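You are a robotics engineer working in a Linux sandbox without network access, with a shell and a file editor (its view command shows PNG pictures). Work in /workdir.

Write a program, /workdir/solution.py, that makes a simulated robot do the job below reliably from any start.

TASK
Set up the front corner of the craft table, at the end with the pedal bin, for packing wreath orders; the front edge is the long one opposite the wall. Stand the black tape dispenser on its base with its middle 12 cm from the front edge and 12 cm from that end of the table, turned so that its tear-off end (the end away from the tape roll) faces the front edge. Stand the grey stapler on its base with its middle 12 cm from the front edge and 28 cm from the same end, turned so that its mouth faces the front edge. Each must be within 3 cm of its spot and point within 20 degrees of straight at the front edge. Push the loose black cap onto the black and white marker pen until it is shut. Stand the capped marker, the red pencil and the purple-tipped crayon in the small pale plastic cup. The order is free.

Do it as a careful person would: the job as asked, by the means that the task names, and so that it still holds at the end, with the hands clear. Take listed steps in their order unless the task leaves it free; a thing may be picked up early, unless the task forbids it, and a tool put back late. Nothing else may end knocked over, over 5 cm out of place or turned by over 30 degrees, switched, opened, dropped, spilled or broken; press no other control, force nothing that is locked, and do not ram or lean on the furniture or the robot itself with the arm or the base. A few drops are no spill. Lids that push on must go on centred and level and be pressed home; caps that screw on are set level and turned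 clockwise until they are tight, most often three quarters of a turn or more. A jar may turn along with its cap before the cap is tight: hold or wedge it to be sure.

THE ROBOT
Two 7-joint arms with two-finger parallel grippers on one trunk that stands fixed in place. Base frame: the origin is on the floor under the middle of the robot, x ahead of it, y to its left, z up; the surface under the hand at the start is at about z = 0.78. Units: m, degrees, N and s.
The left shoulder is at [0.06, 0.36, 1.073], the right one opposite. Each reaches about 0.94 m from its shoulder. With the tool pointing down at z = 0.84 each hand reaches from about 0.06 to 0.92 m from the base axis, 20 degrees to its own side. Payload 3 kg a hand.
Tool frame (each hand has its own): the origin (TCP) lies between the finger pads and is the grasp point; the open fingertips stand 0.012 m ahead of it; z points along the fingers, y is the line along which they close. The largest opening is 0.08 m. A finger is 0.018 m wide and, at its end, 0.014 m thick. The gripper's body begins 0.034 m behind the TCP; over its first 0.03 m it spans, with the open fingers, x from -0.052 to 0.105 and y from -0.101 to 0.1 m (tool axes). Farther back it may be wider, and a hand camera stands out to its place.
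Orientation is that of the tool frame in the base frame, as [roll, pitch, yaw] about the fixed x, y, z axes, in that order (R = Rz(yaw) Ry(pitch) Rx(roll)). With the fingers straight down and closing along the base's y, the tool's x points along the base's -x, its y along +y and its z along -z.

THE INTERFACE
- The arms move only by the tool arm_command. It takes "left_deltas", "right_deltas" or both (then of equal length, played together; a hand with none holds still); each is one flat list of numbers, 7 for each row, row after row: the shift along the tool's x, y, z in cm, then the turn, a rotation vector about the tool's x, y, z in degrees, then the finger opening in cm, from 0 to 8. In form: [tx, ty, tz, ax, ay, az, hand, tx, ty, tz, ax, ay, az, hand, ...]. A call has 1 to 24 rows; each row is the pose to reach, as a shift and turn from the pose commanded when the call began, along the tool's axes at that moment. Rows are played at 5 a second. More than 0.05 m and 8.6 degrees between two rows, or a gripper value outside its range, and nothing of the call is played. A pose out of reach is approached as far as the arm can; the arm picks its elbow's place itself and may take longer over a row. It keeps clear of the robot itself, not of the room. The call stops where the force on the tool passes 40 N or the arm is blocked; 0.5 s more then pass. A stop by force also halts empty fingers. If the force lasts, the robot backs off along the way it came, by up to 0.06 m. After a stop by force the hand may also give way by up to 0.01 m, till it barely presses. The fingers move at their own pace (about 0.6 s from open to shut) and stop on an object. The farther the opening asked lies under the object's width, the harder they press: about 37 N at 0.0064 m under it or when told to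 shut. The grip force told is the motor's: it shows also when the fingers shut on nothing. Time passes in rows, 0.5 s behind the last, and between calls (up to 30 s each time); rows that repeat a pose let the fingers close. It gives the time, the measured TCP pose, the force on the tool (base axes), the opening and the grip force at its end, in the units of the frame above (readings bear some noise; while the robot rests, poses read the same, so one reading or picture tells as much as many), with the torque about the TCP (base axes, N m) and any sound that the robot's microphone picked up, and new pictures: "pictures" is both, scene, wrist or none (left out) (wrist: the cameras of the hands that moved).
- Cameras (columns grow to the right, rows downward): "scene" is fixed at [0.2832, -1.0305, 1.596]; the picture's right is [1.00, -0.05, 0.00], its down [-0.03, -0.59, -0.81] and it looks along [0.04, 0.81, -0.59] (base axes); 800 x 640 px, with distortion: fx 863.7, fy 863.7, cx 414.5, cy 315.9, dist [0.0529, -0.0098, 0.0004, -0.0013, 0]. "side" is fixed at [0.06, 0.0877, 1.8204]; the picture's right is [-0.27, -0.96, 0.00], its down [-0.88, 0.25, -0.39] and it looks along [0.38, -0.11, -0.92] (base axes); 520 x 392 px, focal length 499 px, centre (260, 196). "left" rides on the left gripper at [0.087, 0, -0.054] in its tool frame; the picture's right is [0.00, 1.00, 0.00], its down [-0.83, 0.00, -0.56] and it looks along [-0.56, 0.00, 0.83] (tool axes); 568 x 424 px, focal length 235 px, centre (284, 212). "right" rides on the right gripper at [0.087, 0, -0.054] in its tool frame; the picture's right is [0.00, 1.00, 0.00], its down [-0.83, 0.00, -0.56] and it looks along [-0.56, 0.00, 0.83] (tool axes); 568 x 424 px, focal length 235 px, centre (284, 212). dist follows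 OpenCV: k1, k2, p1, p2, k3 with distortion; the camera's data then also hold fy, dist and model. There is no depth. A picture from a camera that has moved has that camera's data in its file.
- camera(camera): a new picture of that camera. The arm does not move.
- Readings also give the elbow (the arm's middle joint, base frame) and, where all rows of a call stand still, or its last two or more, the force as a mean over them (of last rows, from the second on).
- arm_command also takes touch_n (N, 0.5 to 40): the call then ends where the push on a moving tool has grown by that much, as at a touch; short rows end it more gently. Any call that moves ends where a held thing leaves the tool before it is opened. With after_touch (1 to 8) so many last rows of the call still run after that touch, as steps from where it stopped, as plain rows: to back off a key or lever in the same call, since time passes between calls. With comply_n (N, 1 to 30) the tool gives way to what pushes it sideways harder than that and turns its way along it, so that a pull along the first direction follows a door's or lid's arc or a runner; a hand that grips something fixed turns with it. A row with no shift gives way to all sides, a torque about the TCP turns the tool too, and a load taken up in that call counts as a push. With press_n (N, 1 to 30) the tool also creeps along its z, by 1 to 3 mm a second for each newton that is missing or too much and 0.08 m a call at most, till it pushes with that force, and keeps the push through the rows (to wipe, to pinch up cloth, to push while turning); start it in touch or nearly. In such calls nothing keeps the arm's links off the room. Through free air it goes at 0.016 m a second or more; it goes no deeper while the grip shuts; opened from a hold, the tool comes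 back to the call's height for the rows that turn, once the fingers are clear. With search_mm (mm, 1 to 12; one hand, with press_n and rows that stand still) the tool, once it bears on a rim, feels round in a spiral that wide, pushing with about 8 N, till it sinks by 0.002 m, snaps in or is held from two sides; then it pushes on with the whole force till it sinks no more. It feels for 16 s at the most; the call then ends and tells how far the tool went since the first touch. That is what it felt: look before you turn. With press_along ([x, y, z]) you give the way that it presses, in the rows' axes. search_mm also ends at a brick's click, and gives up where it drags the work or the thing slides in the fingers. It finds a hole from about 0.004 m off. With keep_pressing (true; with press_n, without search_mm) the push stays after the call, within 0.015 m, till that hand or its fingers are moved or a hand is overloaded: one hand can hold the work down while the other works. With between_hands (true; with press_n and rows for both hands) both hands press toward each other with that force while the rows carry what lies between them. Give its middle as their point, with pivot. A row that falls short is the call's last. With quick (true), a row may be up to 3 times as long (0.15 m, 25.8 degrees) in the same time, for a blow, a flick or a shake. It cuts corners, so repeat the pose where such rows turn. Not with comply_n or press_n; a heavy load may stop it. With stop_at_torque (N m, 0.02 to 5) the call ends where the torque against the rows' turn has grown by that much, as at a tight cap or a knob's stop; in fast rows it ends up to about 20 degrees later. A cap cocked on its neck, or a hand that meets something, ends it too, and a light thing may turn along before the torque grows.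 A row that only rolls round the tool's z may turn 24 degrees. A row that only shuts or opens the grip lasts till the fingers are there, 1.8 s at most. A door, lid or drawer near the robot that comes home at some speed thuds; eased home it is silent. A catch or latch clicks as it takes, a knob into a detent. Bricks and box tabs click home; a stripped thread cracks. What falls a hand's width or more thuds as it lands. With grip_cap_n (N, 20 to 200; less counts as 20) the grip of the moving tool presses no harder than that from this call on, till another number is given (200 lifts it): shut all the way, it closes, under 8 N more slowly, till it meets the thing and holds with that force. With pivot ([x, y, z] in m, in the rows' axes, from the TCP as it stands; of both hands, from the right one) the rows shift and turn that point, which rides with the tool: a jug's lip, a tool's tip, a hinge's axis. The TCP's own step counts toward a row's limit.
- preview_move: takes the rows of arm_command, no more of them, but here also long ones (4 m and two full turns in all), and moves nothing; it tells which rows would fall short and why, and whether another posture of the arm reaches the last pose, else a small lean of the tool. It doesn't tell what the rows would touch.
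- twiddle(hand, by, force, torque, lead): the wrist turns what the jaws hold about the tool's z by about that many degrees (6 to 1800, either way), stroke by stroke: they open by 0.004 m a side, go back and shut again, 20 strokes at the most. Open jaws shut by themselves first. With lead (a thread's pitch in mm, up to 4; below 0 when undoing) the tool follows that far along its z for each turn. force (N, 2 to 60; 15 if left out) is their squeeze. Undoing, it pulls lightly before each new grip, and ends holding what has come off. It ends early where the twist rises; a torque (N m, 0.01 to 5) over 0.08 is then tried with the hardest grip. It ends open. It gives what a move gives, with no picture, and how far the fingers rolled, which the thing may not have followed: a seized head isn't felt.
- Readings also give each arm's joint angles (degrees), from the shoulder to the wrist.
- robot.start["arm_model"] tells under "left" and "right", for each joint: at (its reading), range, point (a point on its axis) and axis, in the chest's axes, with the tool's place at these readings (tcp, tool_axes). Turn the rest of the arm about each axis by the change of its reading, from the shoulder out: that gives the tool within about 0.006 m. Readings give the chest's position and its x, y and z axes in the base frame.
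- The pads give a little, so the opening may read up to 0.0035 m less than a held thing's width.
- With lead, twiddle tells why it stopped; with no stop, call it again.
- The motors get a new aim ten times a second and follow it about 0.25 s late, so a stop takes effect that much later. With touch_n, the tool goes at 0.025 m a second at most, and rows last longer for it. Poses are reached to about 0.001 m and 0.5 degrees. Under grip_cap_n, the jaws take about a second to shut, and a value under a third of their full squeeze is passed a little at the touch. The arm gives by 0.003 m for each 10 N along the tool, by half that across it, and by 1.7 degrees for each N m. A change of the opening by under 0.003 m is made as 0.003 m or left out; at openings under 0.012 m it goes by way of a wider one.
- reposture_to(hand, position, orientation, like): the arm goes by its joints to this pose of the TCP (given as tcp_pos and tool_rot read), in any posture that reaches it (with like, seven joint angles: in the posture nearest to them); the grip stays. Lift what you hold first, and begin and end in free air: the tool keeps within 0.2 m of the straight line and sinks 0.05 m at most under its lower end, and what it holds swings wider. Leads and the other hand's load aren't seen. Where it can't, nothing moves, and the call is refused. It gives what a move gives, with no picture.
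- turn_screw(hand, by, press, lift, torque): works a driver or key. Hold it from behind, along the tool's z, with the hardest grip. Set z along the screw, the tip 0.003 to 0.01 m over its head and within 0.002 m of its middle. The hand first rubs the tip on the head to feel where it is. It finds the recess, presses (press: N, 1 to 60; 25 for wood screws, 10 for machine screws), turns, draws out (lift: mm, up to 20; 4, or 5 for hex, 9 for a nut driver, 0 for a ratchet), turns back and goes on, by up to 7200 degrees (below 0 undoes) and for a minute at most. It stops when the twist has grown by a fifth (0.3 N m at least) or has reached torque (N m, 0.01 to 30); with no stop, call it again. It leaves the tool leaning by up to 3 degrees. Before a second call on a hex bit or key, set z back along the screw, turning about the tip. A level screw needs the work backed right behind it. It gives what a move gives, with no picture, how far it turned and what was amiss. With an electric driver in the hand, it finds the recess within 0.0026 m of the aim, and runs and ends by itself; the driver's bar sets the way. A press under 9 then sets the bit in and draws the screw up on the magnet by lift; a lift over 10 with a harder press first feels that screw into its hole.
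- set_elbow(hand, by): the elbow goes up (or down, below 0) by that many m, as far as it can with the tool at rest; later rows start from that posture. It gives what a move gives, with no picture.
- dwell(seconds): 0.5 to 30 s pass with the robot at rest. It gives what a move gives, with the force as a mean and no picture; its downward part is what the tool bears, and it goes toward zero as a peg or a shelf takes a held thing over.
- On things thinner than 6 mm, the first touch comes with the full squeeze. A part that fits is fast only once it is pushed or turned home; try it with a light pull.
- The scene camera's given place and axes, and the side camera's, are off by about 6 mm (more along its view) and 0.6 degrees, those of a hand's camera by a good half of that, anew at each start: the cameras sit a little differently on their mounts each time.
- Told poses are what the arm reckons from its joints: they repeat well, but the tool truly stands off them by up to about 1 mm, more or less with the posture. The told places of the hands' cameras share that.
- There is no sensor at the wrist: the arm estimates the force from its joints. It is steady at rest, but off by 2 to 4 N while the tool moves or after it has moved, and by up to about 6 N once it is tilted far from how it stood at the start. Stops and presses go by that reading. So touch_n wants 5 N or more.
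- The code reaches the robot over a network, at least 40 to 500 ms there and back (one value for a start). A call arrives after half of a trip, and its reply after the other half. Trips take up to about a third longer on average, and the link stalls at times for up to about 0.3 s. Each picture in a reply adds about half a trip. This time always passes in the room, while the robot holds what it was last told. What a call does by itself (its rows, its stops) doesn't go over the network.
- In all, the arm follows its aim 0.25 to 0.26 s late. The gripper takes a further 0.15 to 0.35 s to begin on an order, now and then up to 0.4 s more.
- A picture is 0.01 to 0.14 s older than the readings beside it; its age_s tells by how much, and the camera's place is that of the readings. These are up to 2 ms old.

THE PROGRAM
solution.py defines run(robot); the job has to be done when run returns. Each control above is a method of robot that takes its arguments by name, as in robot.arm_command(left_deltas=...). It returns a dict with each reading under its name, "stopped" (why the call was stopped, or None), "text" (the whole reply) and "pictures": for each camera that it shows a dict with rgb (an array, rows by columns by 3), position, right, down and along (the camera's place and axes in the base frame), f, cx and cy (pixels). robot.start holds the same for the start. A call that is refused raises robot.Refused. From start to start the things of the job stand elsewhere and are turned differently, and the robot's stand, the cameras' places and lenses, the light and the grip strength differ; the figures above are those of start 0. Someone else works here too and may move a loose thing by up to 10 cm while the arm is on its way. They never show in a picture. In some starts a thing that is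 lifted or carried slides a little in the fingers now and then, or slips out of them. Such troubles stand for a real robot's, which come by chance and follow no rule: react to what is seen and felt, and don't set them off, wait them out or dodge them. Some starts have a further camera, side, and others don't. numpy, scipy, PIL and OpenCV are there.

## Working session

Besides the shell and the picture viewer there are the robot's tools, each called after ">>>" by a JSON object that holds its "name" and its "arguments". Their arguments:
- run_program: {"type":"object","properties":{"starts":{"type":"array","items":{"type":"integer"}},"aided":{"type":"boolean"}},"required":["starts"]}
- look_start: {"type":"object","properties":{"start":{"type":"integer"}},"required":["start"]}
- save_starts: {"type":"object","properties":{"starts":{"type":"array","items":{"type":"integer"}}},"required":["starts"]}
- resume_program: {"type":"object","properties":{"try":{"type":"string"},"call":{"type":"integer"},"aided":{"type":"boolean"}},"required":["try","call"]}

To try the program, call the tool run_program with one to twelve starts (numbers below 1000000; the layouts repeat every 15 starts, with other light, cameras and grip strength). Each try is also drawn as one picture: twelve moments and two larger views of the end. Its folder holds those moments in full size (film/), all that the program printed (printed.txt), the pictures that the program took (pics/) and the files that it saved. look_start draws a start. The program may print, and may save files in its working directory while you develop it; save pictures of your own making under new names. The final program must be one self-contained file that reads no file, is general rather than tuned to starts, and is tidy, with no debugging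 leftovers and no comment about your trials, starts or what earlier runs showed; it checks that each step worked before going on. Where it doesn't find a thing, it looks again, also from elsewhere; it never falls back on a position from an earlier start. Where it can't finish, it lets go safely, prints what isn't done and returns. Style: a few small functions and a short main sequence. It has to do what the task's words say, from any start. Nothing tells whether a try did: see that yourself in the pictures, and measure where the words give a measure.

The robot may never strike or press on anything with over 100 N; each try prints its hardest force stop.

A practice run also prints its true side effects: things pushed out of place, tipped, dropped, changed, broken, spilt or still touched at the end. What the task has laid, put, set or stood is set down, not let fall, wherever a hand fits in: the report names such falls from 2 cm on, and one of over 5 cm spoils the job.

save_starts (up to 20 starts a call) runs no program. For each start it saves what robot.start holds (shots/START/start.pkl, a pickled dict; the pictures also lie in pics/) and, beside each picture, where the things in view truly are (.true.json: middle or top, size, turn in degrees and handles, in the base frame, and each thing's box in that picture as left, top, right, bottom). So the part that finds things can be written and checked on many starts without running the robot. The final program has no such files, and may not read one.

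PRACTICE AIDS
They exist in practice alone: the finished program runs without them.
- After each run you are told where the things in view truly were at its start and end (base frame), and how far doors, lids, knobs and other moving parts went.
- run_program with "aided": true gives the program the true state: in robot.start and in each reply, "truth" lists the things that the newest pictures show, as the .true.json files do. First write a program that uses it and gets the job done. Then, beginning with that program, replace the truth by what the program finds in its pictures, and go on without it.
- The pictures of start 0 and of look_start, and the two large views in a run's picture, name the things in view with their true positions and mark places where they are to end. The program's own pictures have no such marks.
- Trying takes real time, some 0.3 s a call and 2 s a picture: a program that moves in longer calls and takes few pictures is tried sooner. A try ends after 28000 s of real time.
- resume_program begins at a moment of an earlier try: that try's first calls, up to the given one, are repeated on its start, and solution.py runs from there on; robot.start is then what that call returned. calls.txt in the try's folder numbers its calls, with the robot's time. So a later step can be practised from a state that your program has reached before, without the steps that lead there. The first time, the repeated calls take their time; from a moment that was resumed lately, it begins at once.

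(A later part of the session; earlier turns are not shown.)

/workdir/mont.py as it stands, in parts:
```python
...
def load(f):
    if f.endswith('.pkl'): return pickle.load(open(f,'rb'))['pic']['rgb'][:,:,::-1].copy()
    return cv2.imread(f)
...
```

```bash
cd /workdir
mkdir -p src; cat > src/10_shapes.py <<'E'
# ---------------------------------------------------------------- shapes
# A shape is a list of (colour, convex point set), listed from underneath to on top.
# Its +x is its front: the tear-off end, the mouth, the nib, the point, the cap's mouth.

def turned(*profile):
    """Solid of revolution about x, from (x, radius) pairs in mm."""
    a = np.linspace(0, 2 * np.pi, 20, endpoint=False)
    return np.vstack([np.c_[np.full(20, x), r * np.cos(a), r * np.sin(a)] for x, r in profile]) / 1000


def extruded(half_width, *outline, y=0):
    """Prism along y, from (x, z) pairs in mm."""
    return np.array([(x, y + side * half_width, z) for x, z in outline for side in (-1, 1)]) / 1000


def disc(x, z, radius):
    return [(x + radius * np.cos(a), z + radius * np.sin(a)) for a in np.linspace(0, 2 * np.pi, 16, endpoint=False)]


SHAPES = {
    'dispenser': [
        ('black', extruded(28, (-75, 0), (-74, 26), (-64, 36), (-33, 50), (0, 37), (30, 32), (30, 0))),
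        ('black', extruded(28, (30, 0), (30, 32), (75, 32), (75, 0))),
        ('black', extruded(28, (48, 32), (57, 55), (71, 55), (75, 48), (75, 32))),
        ('tape', extruded(9.5, *[p for p in disc(-29, 42, 29.5) if p[1] > 50])),
        ('tape', extruded(9.5, (-25, 71.5), (66, 56)))],
    'stapler': [
        ('black', extruded(18.5, (-73, 0), (-73, 9), (73, 9), (73, 0))),
        ('any', extruded(10, (29, 9), (62, 9))),
        ('any', extruded(10, (-40, 22), (66, 33), (66, 42), (-40, 30))),
        ('black', extruded(12, (-70, 9), (-70, 27), (-39, 29), (-39, 9))),
        ('grey', np.vstack([extruded(17, (-62, 27), (-62, 37), (0, 48), (56, 51), (58, 42)),
                            extruded(10, (-72, 26), (-72, 38), (-55, 45), (0, 55), (45, 57), (67, 53), (69, 43))]))],
    'marker': [
        ('black', turned((52, 1.6), (61, 1.6))),
        ('black', turned((33, 5.2), (52, 5.2))),
        ('white', turned((-60, 7.5), (-58, 9), (-36.5, 9))),
        ('black', turned((-36.5, 9), (-4.5, 9))),
        ('white', turned((-4.5, 9), (33, 9)))],
    'cap': [('black', turned((-22.5, 9), (22.5, 9)))],
    'pencil': [
        ('any', turned((73, 3.5), (86, 0.5))),
        ('pink', turned((-86, 3.4), (-77, 3.4))),
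        ('metal', turned((-77, 3.7), (-63, 3.7))),
        ('red', turned((-63, 3.7), (73, 3.7)))],
    'crayon': [
        ('purple', turned((-46, 3.8), (-41, 3.8))),
        ('purple', turned((29, 3.7), (46, 1.6))),
        ('white', turned((-41, 4), (29, 4)))],
    'cup': [
        ('pale', turned((0, 23.5), (60, 27.8))),
        ('rim', turned((60, 27.8))),
        ('hollow', turned((60, 25)))],
}
E
cat > stats.py <<'E'
import numpy as np, cv2, pickle, json, glob
exec(open('src/10_shapes.py').read())
NAMES={'tape dispenser':'dispenser','stapler':'stapler','marker pen':'marker','marker pen cap':'cap','pencil':'pencil','crayon':'crayon','glue stick cup':'cup'}
def tplace(t,n):
    c=np.array(t['centre'],float); a=np.radians(t['yaw']); u=np.array([np.cos(a),np.sin(a),0])
    if n in('dispenser','stapler'): return np.array([c[0],c[1],.78]),-u
    if n=='cup': return np.array([c[0],c[1],.78]),np.array([0,0,1.])
    if n=='cap': return c,np.array([0,0,-1.])
    if n=='marker': return c,np.array([-u[1],u[0],0])
    return c,u
def frame(ax):
    l=np.cross([0,1e-6,1],ax); l/=np.linalg.norm(l); return np.c_[ax,l,np.cross(ax,l)]
def proj(p,P):
    d=P-p['position']; z=d@p['along']
    return np.stack([p['cx']+p['f']*(d@p['right'])/z,p['cy']+p['f']*(d@p['down'])/z],-1)-.5
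def feats(rgb):
    lg=np.log(cv2.GaussianBlur(rgb.astype(np.float32),(0,0),0.7)+6)
    l=lg.mean(2); w=lg[...,0]-lg[...,2]; g=lg[...,1]-(lg[...,0]+lg[...,2])/2
    m=(w>0.4)&(abs(g-0.03)<0.1)&(l>3.6)
    w0,g0=np.median(w[m]),np.median(g[m])
    m=((abs(w-w0)<0.2)&(abs(g-g0)<0.06)).astype(np.float32)
    l0=(cv2.GaussianBlur(l*m,(0,0),20)+1e-3*np.median(l[m>0]))/(cv2.GaussianBlur(m,(0,0),20)+1e-3)
    return np.dstack([l-l0,w-w0,g-g0]),(np.median(l[m>0]),w0,g0)
if __name__=='__main__':
    import collections
    S=collections.defaultdict(list); W=[]
    items=[]
    for s in sorted(glob.glob('shots/*')):
        st=pickle.load(open(s+'/start.pkl','rb'))
        for c in('left','right'): items.append((st['pictures'][c],json.load(open(f'{s}/pics/000_{c}.true.json'))['things']))
    vis=[]
    for p,T in items:
        F,w=feats(p['rgb']); W.append(w)
        for t in T:
            n=NAMES.get(t['name'])
            if not n or 'box' not in t: continue
            b=t['box']
            if b[0]<3 or b[1]<3 or b[2]>565 or b[3]>270: continue
            c,ax=tplace(t,n); lab=np.zeros((424,568),np.uint8)
            for i,(col,P) in enumerate(SHAPES[n]):
                cv2.fillConvexPoly(lab,cv2.convexHull((proj(p,P@frame(ax).T+c)*16).astype(np.int32)),i+1,shift=4)
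            # best integer shift
            nw=(F[...,1]<-0.3)|(F[...,0]<-0.6)|(abs(F[...,2])>0.12); ys,xs=np.nonzero(lab)
            best=max(((nw[np.clip(ys+dy,0,423),np.clip(xs+dx,0,567)].mean()-1e-4*np.hypot(dx,dy),dx,dy) for dx in range(-6,7) for dy in range(-6,7)))
            lab=np.roll(lab,(best[2],best[1]),(0,1))
            for i,(col,P) in enumerate(SHAPES[n]):
                if (lab==i+1).sum()>3: S[n,i,col].append(np.percentile(F[lab==i+1],[15,50,85],axis=0))
    np.set_printoptions(precision=2,suppress=True,linewidth=200)
    print('wood',np.percentile(W,[0,10,50,90,100],axis=0).T)
    for k in sorted(S):
        v=np.array(S[k]); print(k,len(v),*[f"{'lwg'[j]} {np.percentile(v[:,1,j],[3,50,97])} in {np.median(v[:,[0,2],j],0)}" for j in range(3)])
E
python3 stats.py
```

```text
wood [[4.41 4.54 4.63 4.76 4.92]
 [0.47 0.53 0.6  0.68 0.73]
 [0.02 0.03 0.05 0.07 0.09]]
('cap', 0, 'black') 20 l [-1.07 -0.75 -0.44] in [-0.84 -0.4 ] w [-0.46 -0.14  0.01] in [-0.54  0.06] g [-0.04 -0.03 -0.01] in [-0.06  0.  ]
('crayon', 0, 'purple') 13 l [-0.33 -0.21  0.3 ] in [-0.36 -0.03] w [-0.53 -0.4  -0.21] in [-0.51 -0.27] g [-0.21 -0.14 -0.03] in [-0.21 -0.07]
('crayon', 1, 'purple') 13 l [-0.44 -0.28 -0.1 ] in [-0.42 -0.13] w [-0.59 -0.46 -0.24] in [-0.61 -0.31] g [-0.29 -0.18 -0.06] in [-0.28 -0.11]
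('crayon', 2, 'white') 13 l [0.19 0.23 0.28] in [0.05 0.39] w [-0.47 -0.44 -0.4 ] in [-0.48 -0.34] g [-0.04 -0.03 -0.03] in [-0.04 -0.03]
('cup', 0, 'pale') 34 l [-0.24 -0.09  0.09] in [-0.32  0.06] w [-0.32 -0.23 -0.13] in [-0.3  -0.17] g [-0.04 -0.03 -0.01] in [-0.04 -0.02]
('cup', 1, 'rim') 34 l [-0.25  0.23  0.43] in [0.1  0.35] w [-0.52 -0.41 -0.33] in [-0.46 -0.29] g [-0.04 -0.03 -0.01] in [-0.04 -0.02]
('cup', 2, 'hollow') 34 l [-0.75 -0.45 -0.1 ] in [-0.6  -0.07] w [-0.49 -0.45 -0.37] in [-0.47 -0.42] g [-0.03 -0.03 -0.01] in [-0.04 -0.01]
('dispenser', 0, 'black') 17 l [-0.74 -0.63 -0.5 ] in [-0.9  -0.22] w [-0.37 -0.29 -0.04] in [-0.51  0.02] g [-0.04 -0.03 -0.01] in [-0.05  0.04]
('dispenser', 1, 'black') 17 l [-0.74 -0.62 -0.47] in [-0.88 -0.34] w [-0.5  -0.46  0.03] in [-0.52 -0.02] g [-0.05 -0.03 -0.01] in [-0.06  0.  ]
('dispenser', 2, 'black') 17 l [-0.94 -0.69 -0.5 ] in [-1.12 -0.22] w [-0.46 -0.37 -0.21] in [-0.51 -0.08] g [-0.05 -0.04 -0.02] in [-0.06 -0.01]
('dispenser', 3, 'tape') 17 l [0.04 0.32 0.53] in [-0.12  0.47] w [-0.16 -0.11 -0.03] in [-0.16 -0.04] g [0.07 0.08 0.09] in [0.06 0.1 ]
('dispenser', 4, 'tape') 17 l [0.07 0.22 0.51] in [0.06 0.33] w [-0.15 -0.12 -0.1 ] in [-0.17 -0.07] g [0.08 0.09 0.1 ] in [0.07 0.1 ]
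('marker', 0, 'black') 30 l [-0.84 -0.52  0.02] in [-0.75 -0.22] w [-0.18 -0.04  0.04] in [-0.1   0.02] g [-0.04 -0.02  0.  ] in [-0.03 -0.01]
('marker', 1, 'black') 30 l [-0.97 -0.69 -0.4 ] in [-1.06 -0.41] w [-0.45 -0.23 -0.08] in [-0.51 -0.09] g [-0.06 -0.04 -0.03] in [-0.06 -0.02]
('marker', 2, 'white') 30 l [0.28 0.36 0.47] in [0.08 0.49] w [-0.52 -0.48 -0.43] in [-0.52 -0.3 ] g [-0.04 -0.04 -0.03] in [-0.04 -0.03]
('marker', 3, 'black') 30 l [-0.95 -0.7  -0.44] in [-1.07 -0.24] w [-0.51 -0.45 -0.31] in [-0.54 -0.17] g [-0.06 -0.05 -0.04] in [-0.06 -0.03]
('marker', 4, 'white') 30 l [0.33 0.39 0.47] in [-0.19  0.56] w [-0.53 -0.49 -0.46] in [-0.52 -0.34] g [-0.04 -0.04 -0.03] in [-0.04 -0.03]
('pencil', 0, 'any') 4 l [-0.21 -0.14 -0.09] in [-0.22 -0.08] w [0.02 0.05 0.1 ] in [0.03 0.09] g [-0.02 -0.01  0.  ] in [-0.02  0.01]
('pencil', 1, 'pink') 4 l [-0.1  -0.04 -0.  ] in [-0.12  0.03] w [-0.03 -0.01  0.04] in [-0.05  0.03] g [-0.16 -0.12 -0.08] in [-0.21 -0.05]
('pencil', 2, 'metal') 4 l [-0.08  0.    0.1 ] in [-0.16  0.24] w [-0.34 -0.27 -0.16] in [-0.48 -0.08] g [-0.06 -0.06 -0.04] in [-0.12 -0.03]
('pencil', 3, 'red') 4 l [-0.55 -0.42 -0.37] in [-0.55 -0.25] w [0.21 0.32 0.43] in [0.1  0.51] g [-0.36 -0.27 -0.26] in [-0.4  -0.13]
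('stapler', 0, 'black') 8 l [-0.96 -0.71 -0.38] in [-1.07 -0.19] w [-0.49 -0.37 -0.21] in [-0.51 -0.16] g [-0.06 -0.05 -0.03] in [-0.06 -0.04]
('stapler', 1, 'any') 4 l [-0.53 -0.22 -0.06] in [-0.31 -0.16] w [-0.54 -0.46 -0.38] in [-0.5  -0.42] g [-0.06 -0.05 -0.04] in [-0.06 -0.05]
('stapler', 3, 'black') 6 l [-1.15 -0.97 -0.14] in [-1.11 -0.84] w [-0.55 -0.38 -0.21] in [-0.48 -0.23] g [-0.06 -0.06 -0.05] in [-0.06 -0.04]
('stapler', 4, 'grey') 8 l [0.05 0.1  0.23] in [-0.07  0.24] w [-0.6  -0.59 -0.57] in [-0.6  -0.53] g [-0.06 -0.06 -0.05] in [-0.06 -0.05]
```

```bash
cd /workdir; cat > src/00_head.py <<'E'
"""Set up the craft table's corner: tape dispenser, stapler, and three pens in the cup."""
from collections import namedtuple
from itertools import product

import cv2
import numpy as np
from scipy.spatial.transform import Rotation

UP = np.array([0.0, 0.0, 1.0])
Place = namedtuple('Place', 'origin axis')      # where a shape is: its origin and its +x


class Setback(Exception):
    """A step did not work; it may be tried again after a fresh look."""


def level(degrees):
    """Horizontal unit vector with this azimuth."""
    return np.array([np.cos(np.radians(degrees)), np.sin(np.radians(degrees)), 0.0])


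def azimuth(vector):
    return np.degrees(np.arctan2(vector[1], vector[0]))


def wrap(degrees):
    return (degrees + 180) % 360 - 180


def placed(points, place):
    """Points of a shape, moved to a place."""
    left = np.cross([0, 1e-6, 1], place.axis)
    left /= np.linalg.norm(left)
    return place.origin + points @ np.array([place.axis, left, np.cross(place.axis, left)])


E
cat > src/20_vision.py <<'E'

# Height of a resting shape's origin, and of what shows of it from above.
REST = dict(dispenser=0, stapler=0, marker=0.009, cap=0.0225, pencil=0.0037, crayon=0.004, cup=0)
TOP = dict(dispenser=0.055, stapler=0.045, marker=0.009, cap=0.04, pencil=0.004, crayon=0.004, cup=0.06)
UPRIGHT = dict(cup=UP, cap=-UP)


def resting(name, x, y, heading, table_z):
    return Place(np.array([x, y, table_z + REST[name]]), UPRIGHT.get(name, level(heading)))


def finger_shape(opening):
    """Both fingers in the tool frame."""
    half = 500 * opening
    shanks = [np.array([(x, side * (half + y), z) for x in (-10.5, 10.5) for y, z in outline]) / 1000
              for outline in ([(9, 12), (13.5, 12), (17, -9), (9, -9)], [(9, -6), (17, -6), (27, -30), (27, -45), (4, -45)])
              for side in (-1, 1)]
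    pads = [extruded(PAD[0], (PAD[1], PAD[3]), (PAD[2], PAD[3]), (PAD[2], PAD[4]), (PAD[1], PAD[4]), y=side * (half + PAD[5])) for side in (-1, 1)]
    return [('any', part) for part in shanks] + [('black', part) for part in pads]
PAD = [5, -9, 9, 12, -8, 5]


# ---------------------------------------------------------------- seeing

def above(value, edge, softness):
    return 0.5 + 0.5 * np.tanh((value - edge) / (2 * softness))


def colour_maps(rgb):
    """How much each pixel looks like each colour, judged against the table's wood in the same picture."""
    logs = np.log(cv2.GaussianBlur(rgb.astype(np.float32), (0, 0), 0.7) + 6)
    light, warm = logs.mean(2), logs[..., 0] - logs[..., 2]
    green = logs[..., 1] - (logs[..., 0] + logs[..., 2]) / 2
    wood = (warm > 0.4) & (abs(green - 0.04) < 0.1) & (light > 3.8)
    if wood.sum() < 500:
        raise Setback('no table in the picture')
    warm, green = warm - np.median(warm[wood]), green - np.median(green[wood])
    light -= np.median(light[wood])
    wood = ((abs(warm) < 0.2) & (abs(green) < 0.06) & (light > -0.7)).astype(np.float32)
    light -= cv2.GaussianBlur(light * wood, (0, 0), 20) / (cv2.GaussianBlur(wood, (0, 0), 20) + 1e-3)
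    plain = above(green, -0.11, 0.02) * above(-green, -0.04, 0.015)
    neutral = above(-warm, 0.25, 0.05) * plain
    black = above(-light - 0.3 * np.minimum(warm, 0), 0.5, 0.08) * above(green, -0.15, 0.03)
    return dict(
        black=black,
        wood=above(warm, -0.17, 0.05) * above(-abs(green), -0.05, 0.012) * (1 - black),
        white=neutral * above(light, -0.05, 0.08),
        grey=above(-warm, 0.42, 0.05) * plain * (1 - black),
        metal=above(-warm, 0.15, 0.05) * above(green, -0.13, 0.02),
        tape=above(green, 0.04, 0.012) * above(warm, -0.4, 0.05) * (1 - black),
        red=above(-green, 0.14, 0.035) * above(warm, 0, 0.06) * above(-light, 0.1, 0.07),
        pink=above(-green, 0.06, 0.02) * above(warm, -0.3, 0.06) * above(light, -0.3, 0.07),
        purple=above(-green, 0.1, 0.025) * above(-warm, 0.18, 0.05),
        pale=above(-warm, 0.12, 0.04) * plain * above(light, -0.55, 0.08),
        rim=neutral * above(light - cv2.GaussianBlur(light, (0, 0), 3), 0.04, 0.04),
        hollow=neutral * above(-light, -0.1, 0.08))


def paint(outlines, size, margin):
    """Label picture: 1.. for the convex outlines in order, and the next number for a margin round them."""
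    labels = np.zeros(size, np.uint8)
    for number, outline in enumerate(outlines, 1):
        cv2.fillConvexPoly(labels, cv2.convexHull(np.round(outline * 16).astype(np.int32)), number, shift=4)
    if margin:
        grown = cv2.dilate(labels, cv2.getStructuringElement(cv2.MORPH_ELLIPSE, (2 * margin + 1,) * 2))
        labels[(labels == 0) & (grown > 0)] = len(outlines) + 1
    return labels


def part_weights(shape, areas):
    """Small parts count for more than their area; the margin counts for a third."""
    weights = np.sqrt(areas[:-1]) * [colour != 'any' for colour, _ in shape]
    return np.append(weights / (weights.sum() + 1e-9) * 2 / 3, 1 / 3)


def climb(score, steps, halvings=4):
    """Pattern search from zero. Gives the best score and its arguments."""
    at = np.zeros(len(steps))
    best = score(at)
    for size in 0.5 ** np.arange(halvings + 1):
        for _ in range(10):
            before = best
            for move in size * np.vstack([np.diag(steps), -np.diag(steps)]):
                value = score(at + move)
                if value > best:
                    best, at = value, at + move
            if best == before:
                break
    return best, at


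class View:
    """A hand camera's picture, in which shapes are looked for."""
    ZOOM = 2

    def __init__(self, picture, shift, fingers):
        self.origin = picture['position'] + shift
        self.axes = np.array([picture['right'], picture['down'], picture['along']])
        self.focal = picture['f'] * self.ZOOM
        self.centre = np.array([picture['cx'], picture['cy']]) * self.ZOOM - 0.5
        self.maps = {colour: cv2.resize(values, None, fx=self.ZOOM, fy=self.ZOOM)
                     for colour, values in colour_maps(picture['rgb']).items()}
        self.size = self.maps['wood'].shape
        self.clear = (paint([self.project(part) for part in fingers], self.size, 8) == 0).astype(np.float32)

    def project(self, points):
        seen = (points - self.origin) @ self.axes.T
        return self.centre + self.focal * seen[..., :2] / np.maximum(seen[..., 2:], 0.01)

    def layers(self, shape):
        """The map that each part of a shape, and last its margin, should light up."""
        own = tuple(sorted({colour for colour, _ in shape} - {'any'}))
        if own not in self.maps:
            self.maps[own] = (self.maps['wood'] + 1 - np.max([self.maps[colour] for colour in own], 0)) / 2
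        return [self.maps.get(colour, self.clear) for colour, _ in shape] + [self.maps[own]]

    def match(self, shape, place):
        """From 0 to 1, how well the picture shows this shape at this place. Hidden parts count as doubtful."""
        outlines = [self.project(placed(points, place)) for _, points in shape]
        corners = np.vstack(outlines)
        low, high = np.floor(corners.min(0)).astype(int) - 9, np.ceil(corners.max(0)).astype(int) + 9
        (left, top), (right, bottom) = np.maximum(low, 0), np.minimum(high, self.size[::-1])
        if right <= left or bottom <= top or np.prod(high - low) > 2e6:
            return 0.0
        labels = paint([outline - low for outline in outlines], (high - low)[::-1], 8)
        areas = np.bincount(labels.ravel(), minlength=len(shape) + 2)[1:]
        window = np.s_[top:bottom, left:right]
        labels = labels[top - low[1]:bottom - low[1], left - low[0]:right - low[0]] * (self.clear[window] > 0)
        gains = [(layer[window][labels == number] - 0.35).sum() for number, layer in enumerate(self.layers(shape), 1)]
        means = 0.35 + gains / np.maximum(areas, 1)
        return float(np.exp(part_weights(shape, areas) @ np.log(means + 0.1)) - 0.1)

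    def refine(self, shape, place, halvings=4):
        """Slide and turn a shape on the table till it fits best. Gives (match, place)."""
        along = level(azimuth(place.axis))

        def moved(by):
            turn = Rotation.from_rotvec(UP * by[2:].sum())
            return Place(place.origin + by[0] * along + by[1] * np.cross(UP, along), turn.apply(place.axis))
        steps = [0.004, 0.003] + [0.05] * bool(abs(place.axis[2]) < 0.9)
        best, by = climb(lambda by: self.match(shape, moved(by)), steps, halvings)
        return best, moved(by)

    def plan_view(self, layer, xs, ys, z):
        """A map as it would look from straight above if all lay at height z; rows are x, columns y."""
        pixels = self.project(np.stack(np.broadcast_arrays(xs[:, None], ys, z), -1)).astype(np.float32)
        return cv2.remap(layer, pixels[..., 0], pixels[..., 1], cv2.INTER_LINEAR)

    def search(self, name, bounds, table_z, cell=0.002):
        """The few best resting places of a thing within (x0, x1, y0, y1), as (match, place), the best first."""
        shape, reach = SHAPES[name], int((np.abs(np.vstack([p for _, p in SHAPES[name]])).max() + 0.012) / cell)
        xs, ys = (np.arange(low - reach * cell, high + reach * cell, cell) for low, high in np.reshape(bounds, (2, 2)))
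        plans = [self.plan_view(layer * self.clear, xs, ys, table_z + TOP[name]) for layer in self.layers(shape)]
        headings = [0] if name in UPRIGHT else np.arange(0, 360, 5 if name == 'pencil' else 10)
        votes = []
        for heading in headings:
            outlines = [placed(p, resting(name, 0, 0, heading, 0))[:, 1::-1] / cell + reach for _, p in shape]
            labels = paint(outlines, (2 * reach + 1,) * 2, 3)
            areas = np.bincount(labels.ravel(), minlength=len(shape) + 2)[1:]
            votes.append(sum(weight * np.log(0.1 + cv2.matchTemplate(plan, np.float32(labels == number) / area, cv2.TM_CCORR).clip(0))
                             for number, (plan, weight, area) in enumerate(zip(plans, part_weights(shape, areas), areas), 1) if weight))
        best, turn = np.max(votes, 0), np.argmax(votes, 0)
        found = []
        for _ in range(3):
            i, j = np.unravel_index(best.argmax(), best.shape)
            for flip in (0,) if name in UPRIGHT else (0, 180):
                guess = resting(name, xs[i + reach], ys[j + reach], headings[turn[i, j]] + flip, table_z)
                found.append(self.refine(shape, guess, 2))
            cv2.circle(best, (int(j), int(i)), 15, -9, -1)
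        return sorted(found, key=lambda entry: -entry[0])

E
cat > ev.py <<'E'
import numpy as np, cv2, pickle, json, glob, sys, time, collections
from scipy.spatial.transform import Rotation
for f in sorted(glob.glob('src/[0-2]*.py')): exec(open(f).read())
from stats import NAMES, tplace
def tool(d,h): return np.array(d[h+'_tcp_pos']), Rotation.from_euler('xyz',d[h+'_tool_rot'],degrees=True).as_matrix()
def mkview(d,h,pic,off=np.zeros(3)):
    p,R=tool(d,h)
    return View(pic,R@off,[p+q@R.T for _,q in finger_shape(d[h+'_grip_width'])])
def overlay(im,v,shape,place,col=(0,255,0)):
    for _,P in shape: cv2.polylines(im,[cv2.convexHull((v.project(placed(P,place))*16).astype(np.int32))],True,col,1,cv2.LINE_AA,4)
def big(pic): return cv2.resize((255*(pic['rgb'][:,:,::-1]/255.)**0.75).astype(np.uint8),None,fx=2,fy=2,interpolation=cv2.INTER_CUBIC)
np.set_printoptions(precision=3,suppress=True,linewidth=200)
E
cat > e1.py <<'E'
exec(open('ev.py').read())
S=collections.defaultdict(list); t0=time.time()
for s in range(0,20,1):
    st=pickle.load(open(f'shots/{s}/start.pkl','rb'))
    for h in('left','right'):
        T={t['name']:t for t in json.load(open(f'shots/{s}/pics/000_{h}.true.json'))['things']}
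        c=T['craft table right corner']['top'] if 'craft table right corner' in T else None
        v=mkview(st,h,st['pictures'][h])
        for tn,n in NAMES.items():
            t=T.get(tn); b=t.get('box') if t else None
            vis=b and b[0]>2 and b[1]>2 and b[2]<566 and b[3]<270
            f=v.search(n,(0.2,0.85,-0.45,0.65),0.78)
            tp=Place(*tplace(t,n)) if t else None
            ok=[(sc,p) for sc,p in f if tp and np.linalg.norm(p.origin-tp.origin)<0.025]
            good=[sc for sc,p in ok if p.axis@tp.axis>0.95]; flip=[sc for sc,p in ok if p.axis@tp.axis<0]
            bad=[(sc,p) for sc,p in f if not(tp and np.linalg.norm(p.origin-tp.origin)<0.025)]
            if vis: S[n,'true'].append(max(good,default=0)); S[n,'margin'].append(max(good,default=0)-max(flip,default=0))
            S[n,'false'].append(bad[0][0] if bad else 0)
            if bad and bad[0][0]>0.6: print(s,h,n,'false',round(bad[0][0],2),bad[0][1].origin,tp and tp.origin)
for k in sorted(S): print(k,len(S[k]),np.percentile(S[k],[0,10,50,90,100]))
print(time.time()-t0)
E
python3 e1.py
```

```text
Traceback (most recent call last):
  File "/workdir/e1.py", line 12, in <module>
    f=v.search(n,(0.2,0.85,-0.45,0.65),0.78)
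  File "<string>", line 160, in search
  File "<string>", line 160, in <genexpr>
cv2.error: OpenCV(4.12.0) /io/opencv/modules/imgproc/src/templmatch.cpp:1168: error: (-215:Assertion failed) (depth == CV_8U || depth == CV_32F) && type == _templ.type() && _img.dims() <= 2 in function 'matchTemplate'
```

```bash
cd /workdir; sed -i 's|np.float32(labels == number) / area, cv2.TM_CCORR|np.float32((labels == number) / area), cv2.TM_CCORR|' src/20_vision.py; python3 e1.py
```

```text
0 left cap false 0.71 [0.48  0.094 0.802] [ 0.49  -0.26   0.802]
0 right cap false 0.73 [0.481 0.109 0.802] [ 0.49  -0.26   0.802]
1 left cap false 0.75 [0.482 0.189 0.802] [ 0.49  -0.16   0.802]
1 right cap false 0.75 [0.483 0.202 0.802] [ 0.49  -0.16   0.802]
2 left cap false 0.7 [0.455 0.075 0.802] [ 0.54  -0.26   0.802]
2 right cap false 0.65 [ 0.704 -0.31   0.802] [ 0.54  -0.26   0.802]
3 left cap false 0.69 [0.43  0.065 0.802] [ 0.54  -0.21   0.802]
4 left cap false 0.72 [0.336 0.126 0.802] [ 0.44  -0.16   0.802]
4 right cap false 0.74 [0.431 0.201 0.802] [ 0.44  -0.16   0.802]
5 left cap false 0.75 [0.435 0.193 0.802] [ 0.44  -0.16   0.802]
5 right cap false 0.69 [ 0.595 -0.211  0.802] [ 0.44  -0.16   0.802]
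6 right cap false 0.66 [ 0.712 -0.316  0.802] [ 0.49  -0.31   0.802]
7 left cap false 0.69 [0.46  0.108 0.802] [ 0.54  -0.21   0.802]
7 right cap false 0.61 [ 0.673 -0.409  0.802] [ 0.54  -0.21   0.802]
8 left cap false 0.76 [0.482 0.186 0.802] [ 0.49  -0.16   0.802]
8 right cap false 0.78 [0.45  0.217 0.802] [ 0.49  -0.16   0.802]
9 left cap false 0.72 [ 0.445 -0.023  0.802] [ 0.54  -0.36   0.802]
9 right cap false 0.65 [ 0.48  -0.053  0.802] [ 0.54  -0.36   0.802]
10 right cap false 0.75 [0.529 0.005 0.802] [ 0.54  -0.36   0.802]
11 left cap false 0.66 [0.564 0.028 0.802] [ 0.54  -0.36   0.802]
11 right cap false 0.69 [ 0.537 -0.191  0.802] [ 0.54  -0.36   0.802]
12 right cap false 0.76 [0.68  0.056 0.802] [ 0.69  -0.31   0.802]
13 left stapler false 0.61 [0.561 0.526 0.78 ] [0.562 0.5   0.78 ]
13 left cap false 0.72 [0.533 0.191 0.802] [ 0.54  -0.16   0.802]
13 right cap false 0.78 [0.5   0.216 0.802] [ 0.54  -0.16   0.802]
14 left cap false 0.66 [0.461 0.29  0.802] [ 0.49  -0.16   0.802]
14 right cap false 0.74 [0.472 0.307 0.802] [ 0.49  -0.16   0.802]
15 left cap false 0.72 [0.482 0.095 0.802] [ 0.49  -0.26   0.802]
15 right cap false 0.76 [0.482 0.105 0.802] [ 0.49  -0.26   0.802]
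16 left cap false 0.73 [0.479 0.187 0.802] [ 0.49  -0.16   0.802]
17 left cap false 0.61 [ 0.534 -0.075  0.802] [ 0.54  -0.26   0.802]
17 right cap false 0.71 [0.554 0.178 0.802] [ 0.54  -0.26   0.802]
18 left cap false 0.66 [0.538 0.142 0.802] [ 0.54  -0.21   0.802]
18 right cap false 0.7 [ 0.767 -0.226  0.802] [ 0.54  -0.21   0.802]
19 left cap false 0.74 [0.433 0.199 0.802] [ 0.44  -0.16   0.802]
19 right cap false 0.67 [ 0.592 -0.199  0.802] [ 0.44  -0.16   0.802]
('cap', 'false') 40 [0.384 0.576 0.707 0.756 0.784]
('cap', 'margin') 20 [0.724 0.803 0.842 0.878 0.894]
('cap', 'true') 20 [0.724 0.803 0.842 0.878 0.894]
('crayon', 'false') 40 [0.398 0.438 0.489 0.525 0.544]
('crayon', 'margin') 13 [0.055 0.058 0.089 0.102 0.109]
('crayon', 'true') 13 [0.721 0.738 0.773 0.815 0.824]
('cup', 'false') 40 [0.454 0.503 0.526 0.56  0.587]
('cup', 'margin') 34 [0.581 0.712 0.791 0.849 0.862]
('cup', 'true') 34 [0.581 0.712 0.791 0.849 0.862]
('dispenser', 'false') 40 [0.    0.    0.237 0.414 0.447]
('dispenser', 'margin') 17 [0.041 0.046 0.081 0.1   0.111]
('dispenser', 'true') 17 [0.804 0.819 0.832 0.858 0.869]
('marker', 'false') 40 [0.385 0.422 0.508 0.526 0.592]
('marker', 'margin') 30 [0.265 0.292 0.328 0.749 0.808]
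('marker', 'true') 30 [0.705 0.726 0.773 0.827 0.852]
('pencil', 'false') 40 [0.    0.234 0.292 0.459 0.482]
('pencil', 'margin') 4 [0.245 0.251 0.285 0.311 0.314]
('pencil', 'true') 4 [0.753 0.756 0.766 0.771 0.772]
('stapler', 'false') 40 [0.    0.398 0.465 0.522 0.61 ]
('stapler', 'margin') 8 [0.    0.    0.022 0.052 0.057]
('stapler', 'true') 8 [0.    0.498 0.776 0.813 0.83 ]
154.30757188796997
```

```bash
cd /workdir; cat > e2.py <<'E'
exec(open('ev.py').read())
from scipy.optimize import least_squares
# true camera offsets of start 0 from many views
fs=sorted(glob.glob('runs/00[3467]_start0/*.pkl'))
obs={'left':[],'right':[]}
for f in fs:
    d=pickle.load(open(f,'rb')); h=d['cam']
    if h not in obs: continue
    try: v=mkview(d,h,d['pic'])
    except Setback: continue
    for t in d['truth']:
        n=NAMES.get(t['name'])
        if n not in('marker','cap','crayon','cup','pencil'): continue
        if abs(t['centre'][2]-0.78-{'cup':.03}.get(n,REST[n]))>0.002: continue
        tp=Place(*tplace(t,n))
        if np.linalg.norm(tp.origin-v.origin)>0.35: continue
        sc,p=v.refine(SHAPES[n],tp)
        if sc>0.72: obs[h].append((n,p.origin+UP*(TOP[n]-REST[n]),tp.origin+UP*(TOP[n]-REST[n]),v.origin,tool(d,h)[1],sc))
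for h,O in obs.items():
    def res(x):
        r=[]
        for n,p,t,o,R,sc in O:
            o2=o+R@x[:3]; dr=Rotation.from_rotvec(R@x[3:6]).apply(p-o); q=o2+dr*(t[2]-o2[2])/dr[2]
            r+=list((q-t)[:2]*1000)
        return np.array(r+list(x[3:6]/0.006))
    s=least_squares(res,np.zeros(6),loss='soft_l1'); print(h,len(O),'offset mm',s.x[:3]*1000,'rot deg',np.degrees(s.x[3:]),'rms',res(np.zeros(6)).std(),res(s.x).std())
    r=res(s.x)[:-3].reshape(-1,2)
    for n in set(o[0] for o in O): k=[i for i,o in enumerate(O) if o[0]==n]; print('  ',n,len(k),r[k].mean(0),r[k].std(0))
E
python3 e2.py
```

```text
left 28 offset mm [-0.354 -0.427  3.327] rot deg [ 0.065 -0.404 -0.222] rms 2.071336828051683 1.6682745359762232
   pencil 5 [ 0.008 -1.92 ] [0.152 1.686]
   cap 3 [-0.439  2.655] [0.325 4.401]
   crayon 6 [ 0.06  -0.543] [0.889 0.5  ]
   cup 6 [-0.05  -1.425] [0.144 0.788]
   marker 8 [-0.798 -1.683] [1.116 1.106]
right 8 offset mm [-3.076  1.718  2.746] rot deg [0.078 0.107 0.293] rms 1.9765111333832162 1.1910172646668833
   pencil 1 [0.401 1.907] [0. 0.]
   cap 2 [ 2.317 -0.232] [2.602 0.176]
   marker 2 [ 0.055 -0.663] [0.078 0.067]
   cup 3 [0.274 0.332] [0.192 0.109]
```

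```bash
cd /workdir; ls -la . src runs; cat src/00_head.py src/10_shapes.py
```

```text
.:
total 92
drwxr-xr-x  8 agent agent 4096 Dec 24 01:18 .
drwxr-xr-x 22 root  root  4096 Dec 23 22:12 ..
-rw-r--r--  1 agent agent 1351 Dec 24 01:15 e1.py
-rw-r--r--  1 agent agent 1389 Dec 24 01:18 e2.py
-rw-r--r--  1 agent agent  838 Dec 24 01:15 ev.py
-rw-r--r--  1 agent agent 2913 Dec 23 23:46 kin.py
-rw-r--r--  1 agent agent 1645 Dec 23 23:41 lib0.py
-rw-r--r--  1 agent agent 2971 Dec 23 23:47 lib1.py
-rw-r--r--  1 agent agent  761 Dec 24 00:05 mont.py
drwxr-xr-x  2 agent agent 4096 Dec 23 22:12 pics
-rw-r--r--  1 agent agent 1802 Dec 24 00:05 rect.py
drwxr-xr-x  8 agent agent 4096 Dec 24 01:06 runs
drwxr-xr-x 22 agent agent 4096 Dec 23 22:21 shots
-rw-r--r--  1 agent agent 5405 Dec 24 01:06 solution.py
drwxr-xr-x  2 agent agent 4096 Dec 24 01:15 src
drwxr-xr-x  3 agent agent 4096 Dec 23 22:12 start0
-rw-r--r--  1 agent agent 2916 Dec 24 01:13 stats.py
-rw-r--r--  1 agent agent  985 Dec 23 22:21 t1.py
-rw-r--r--  1 agent agent  567 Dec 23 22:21 t2.py
-rw-r--r--  1 agent agent 1134 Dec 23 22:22 t3.py
drwxr-xr-x  2 agent agent 4096 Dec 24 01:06 v

runs:
total 32
drwxr-xr-x 8 agent agent 4096 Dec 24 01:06 .
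drwxr-xr-x 8 agent agent 4096 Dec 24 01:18 ..
drwxr-xr-x 4 agent agent 4096 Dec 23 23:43 002_start0
drwxr-xr-x 4 agent agent 4096 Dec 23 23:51 003_start0
drwxr-xr-x 4 agent agent 4096 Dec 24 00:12 004_start0
drwxr-xr-x 4 agent agent 4096 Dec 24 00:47 005_start0
drwxr-xr-x 4 agent agent 4096 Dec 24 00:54 006_start0
drwxr-xr-x 4 agent agent 4096 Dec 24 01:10 007_start0

src:
total 28
drwxr-xr-x 2 agent agent 4096 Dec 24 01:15 .
drwxr-xr-x 8 agent agent 4096 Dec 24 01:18 ..
-rw-r--r-- 1 agent agent 1002 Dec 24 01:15 00_head.py
-rw-r--r-- 1 agent agent 2605 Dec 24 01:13 10_shapes.py
-rw-r--r-- 1 agent agent 9472 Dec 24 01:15 20_vision.py
"""Set up the craft table's corner: tape dispenser, stapler, and three pens in the cup."""
from collections import namedtuple
from itertools import product

import cv2
import numpy as np
from scipy.spatial.transform import Rotation

UP = np.array([0.0, 0.0, 1.0])
Place = namedtuple('Place', 'origin axis')      # where a shape is: its origin and its +x


class Setback(Exception):
    """A step did not work; it may be tried again after a fresh look."""


def level(degrees):
    """Horizontal unit vector with this azimuth."""
    return np.array([np.cos(np.radians(degrees)), np.sin(np.radians(degrees)), 0.0])


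def azimuth(vector):
    return np.degrees(np.arctan2(vector[1], vector[0]))


def wrap(degrees):
    return (degrees + 180) % 360 - 180


def placed(points, place):
    """Points of a shape, moved to a place."""
    left = np.cross([0, 1e-6, 1], place.axis)
    left /= np.linalg.norm(left)
    return place.origin + points @ np.array([place.axis, left, np.cross(place.axis, left)])


# ---------------------------------------------------------------- shapes
# A shape is a list of (colour, convex point set), listed from underneath to on top.
# Its +x is its front: the tear-off end, the mouth, the nib, the point, the cap's mouth.

def turned(*profile):
    """Solid of revolution about x, from (x, radius) pairs in mm."""
    a = np.linspace(0, 2 * np.pi, 20, endpoint=False)
    return np.vstack([np.c_[np.full(20, x), r * np.cos(a), r * np.sin(a)] for x, r in profile]) / 1000


def extruded(half_width, *outline, y=0):
    """Prism along y, from (x, z) pairs in mm."""
    return np.array([(x, y + side * half_width, z) for x, z in outline for side in (-1, 1)]) / 1000


def disc(x, z, radius):
    return [(x + radius * np.cos(a), z + radius * np.sin(a)) for a in np.linspace(0, 2 * np.pi, 16, endpoint=False)]


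SHAPES = {
    'dispenser': [
        ('black', extruded(28, (-75, 0), (-74, 26), (-64, 36), (-33, 50), (0, 37), (30, 32), (30, 0))),
        ('black', extruded(28, (30, 0), (30, 32), (75, 32), (75, 0))),
        ('black', extruded(28, (48, 32), (57, 55), (71, 55), (75, 48), (75, 32))),
        ('tape', extruded(9.5, *[p for p in disc(-29, 42, 29.5) if p[1] > 50])),
        ('tape', extruded(9.5, (-25, 71.5), (66, 56)))],
    'stapler': [
        ('black', extruded(18.5, (-73, 0), (-73, 9), (73, 9), (73, 0))),
        ('any', extruded(10, (29, 9), (62, 9))),
        ('any', extruded(10, (-40, 22), (66, 33), (66, 42), (-40, 30))),
        ('black', extruded(12, (-70, 9), (-70, 27), (-39, 29), (-39, 9))),
        ('grey', np.vstack([extruded(17, (-62, 27), (-62, 37), (0, 48), (56, 51), (58, 42)),
                            extruded(10, (-72, 26), (-72, 38), (-55, 45), (0, 55), (45, 57), (67, 53), (69, 43))]))],
    'marker': [
        ('black', turned((52, 1.6), (61, 1.6))),
        ('black', turned((33, 5.2), (52, 5.2))),
        ('white', turned((-60, 7.5), (-58, 9), (-36.5, 9))),
        ('black', turned((-36.5, 9), (-4.5, 9))),
        ('white', turned((-4.5, 9), (33, 9)))],
    'cap': [('black', turned((-22.5, 9), (22.5, 9)))],
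    'pencil': [
        ('any', turned((73, 3.5), (86, 0.5))),
        ('pink', turned((-86, 3.4), (-77, 3.4))),
        ('metal', turned((-77, 3.7), (-63, 3.7))),
        ('red', turned((-63, 3.7), (73, 3.7)))],
    'crayon': [
        ('purple', turned((-46, 3.8), (-41, 3.8))),
        ('purple', turned((29, 3.7), (46, 1.6))),
        ('white', turned((-41, 4), (29, 4)))],
    'cup': [
        ('pale', turned((0, 23.5), (60, 27.8))),
        ('rim', turned((60, 27.8))),
        ('hollow', turned((60, 25)))],
}
```

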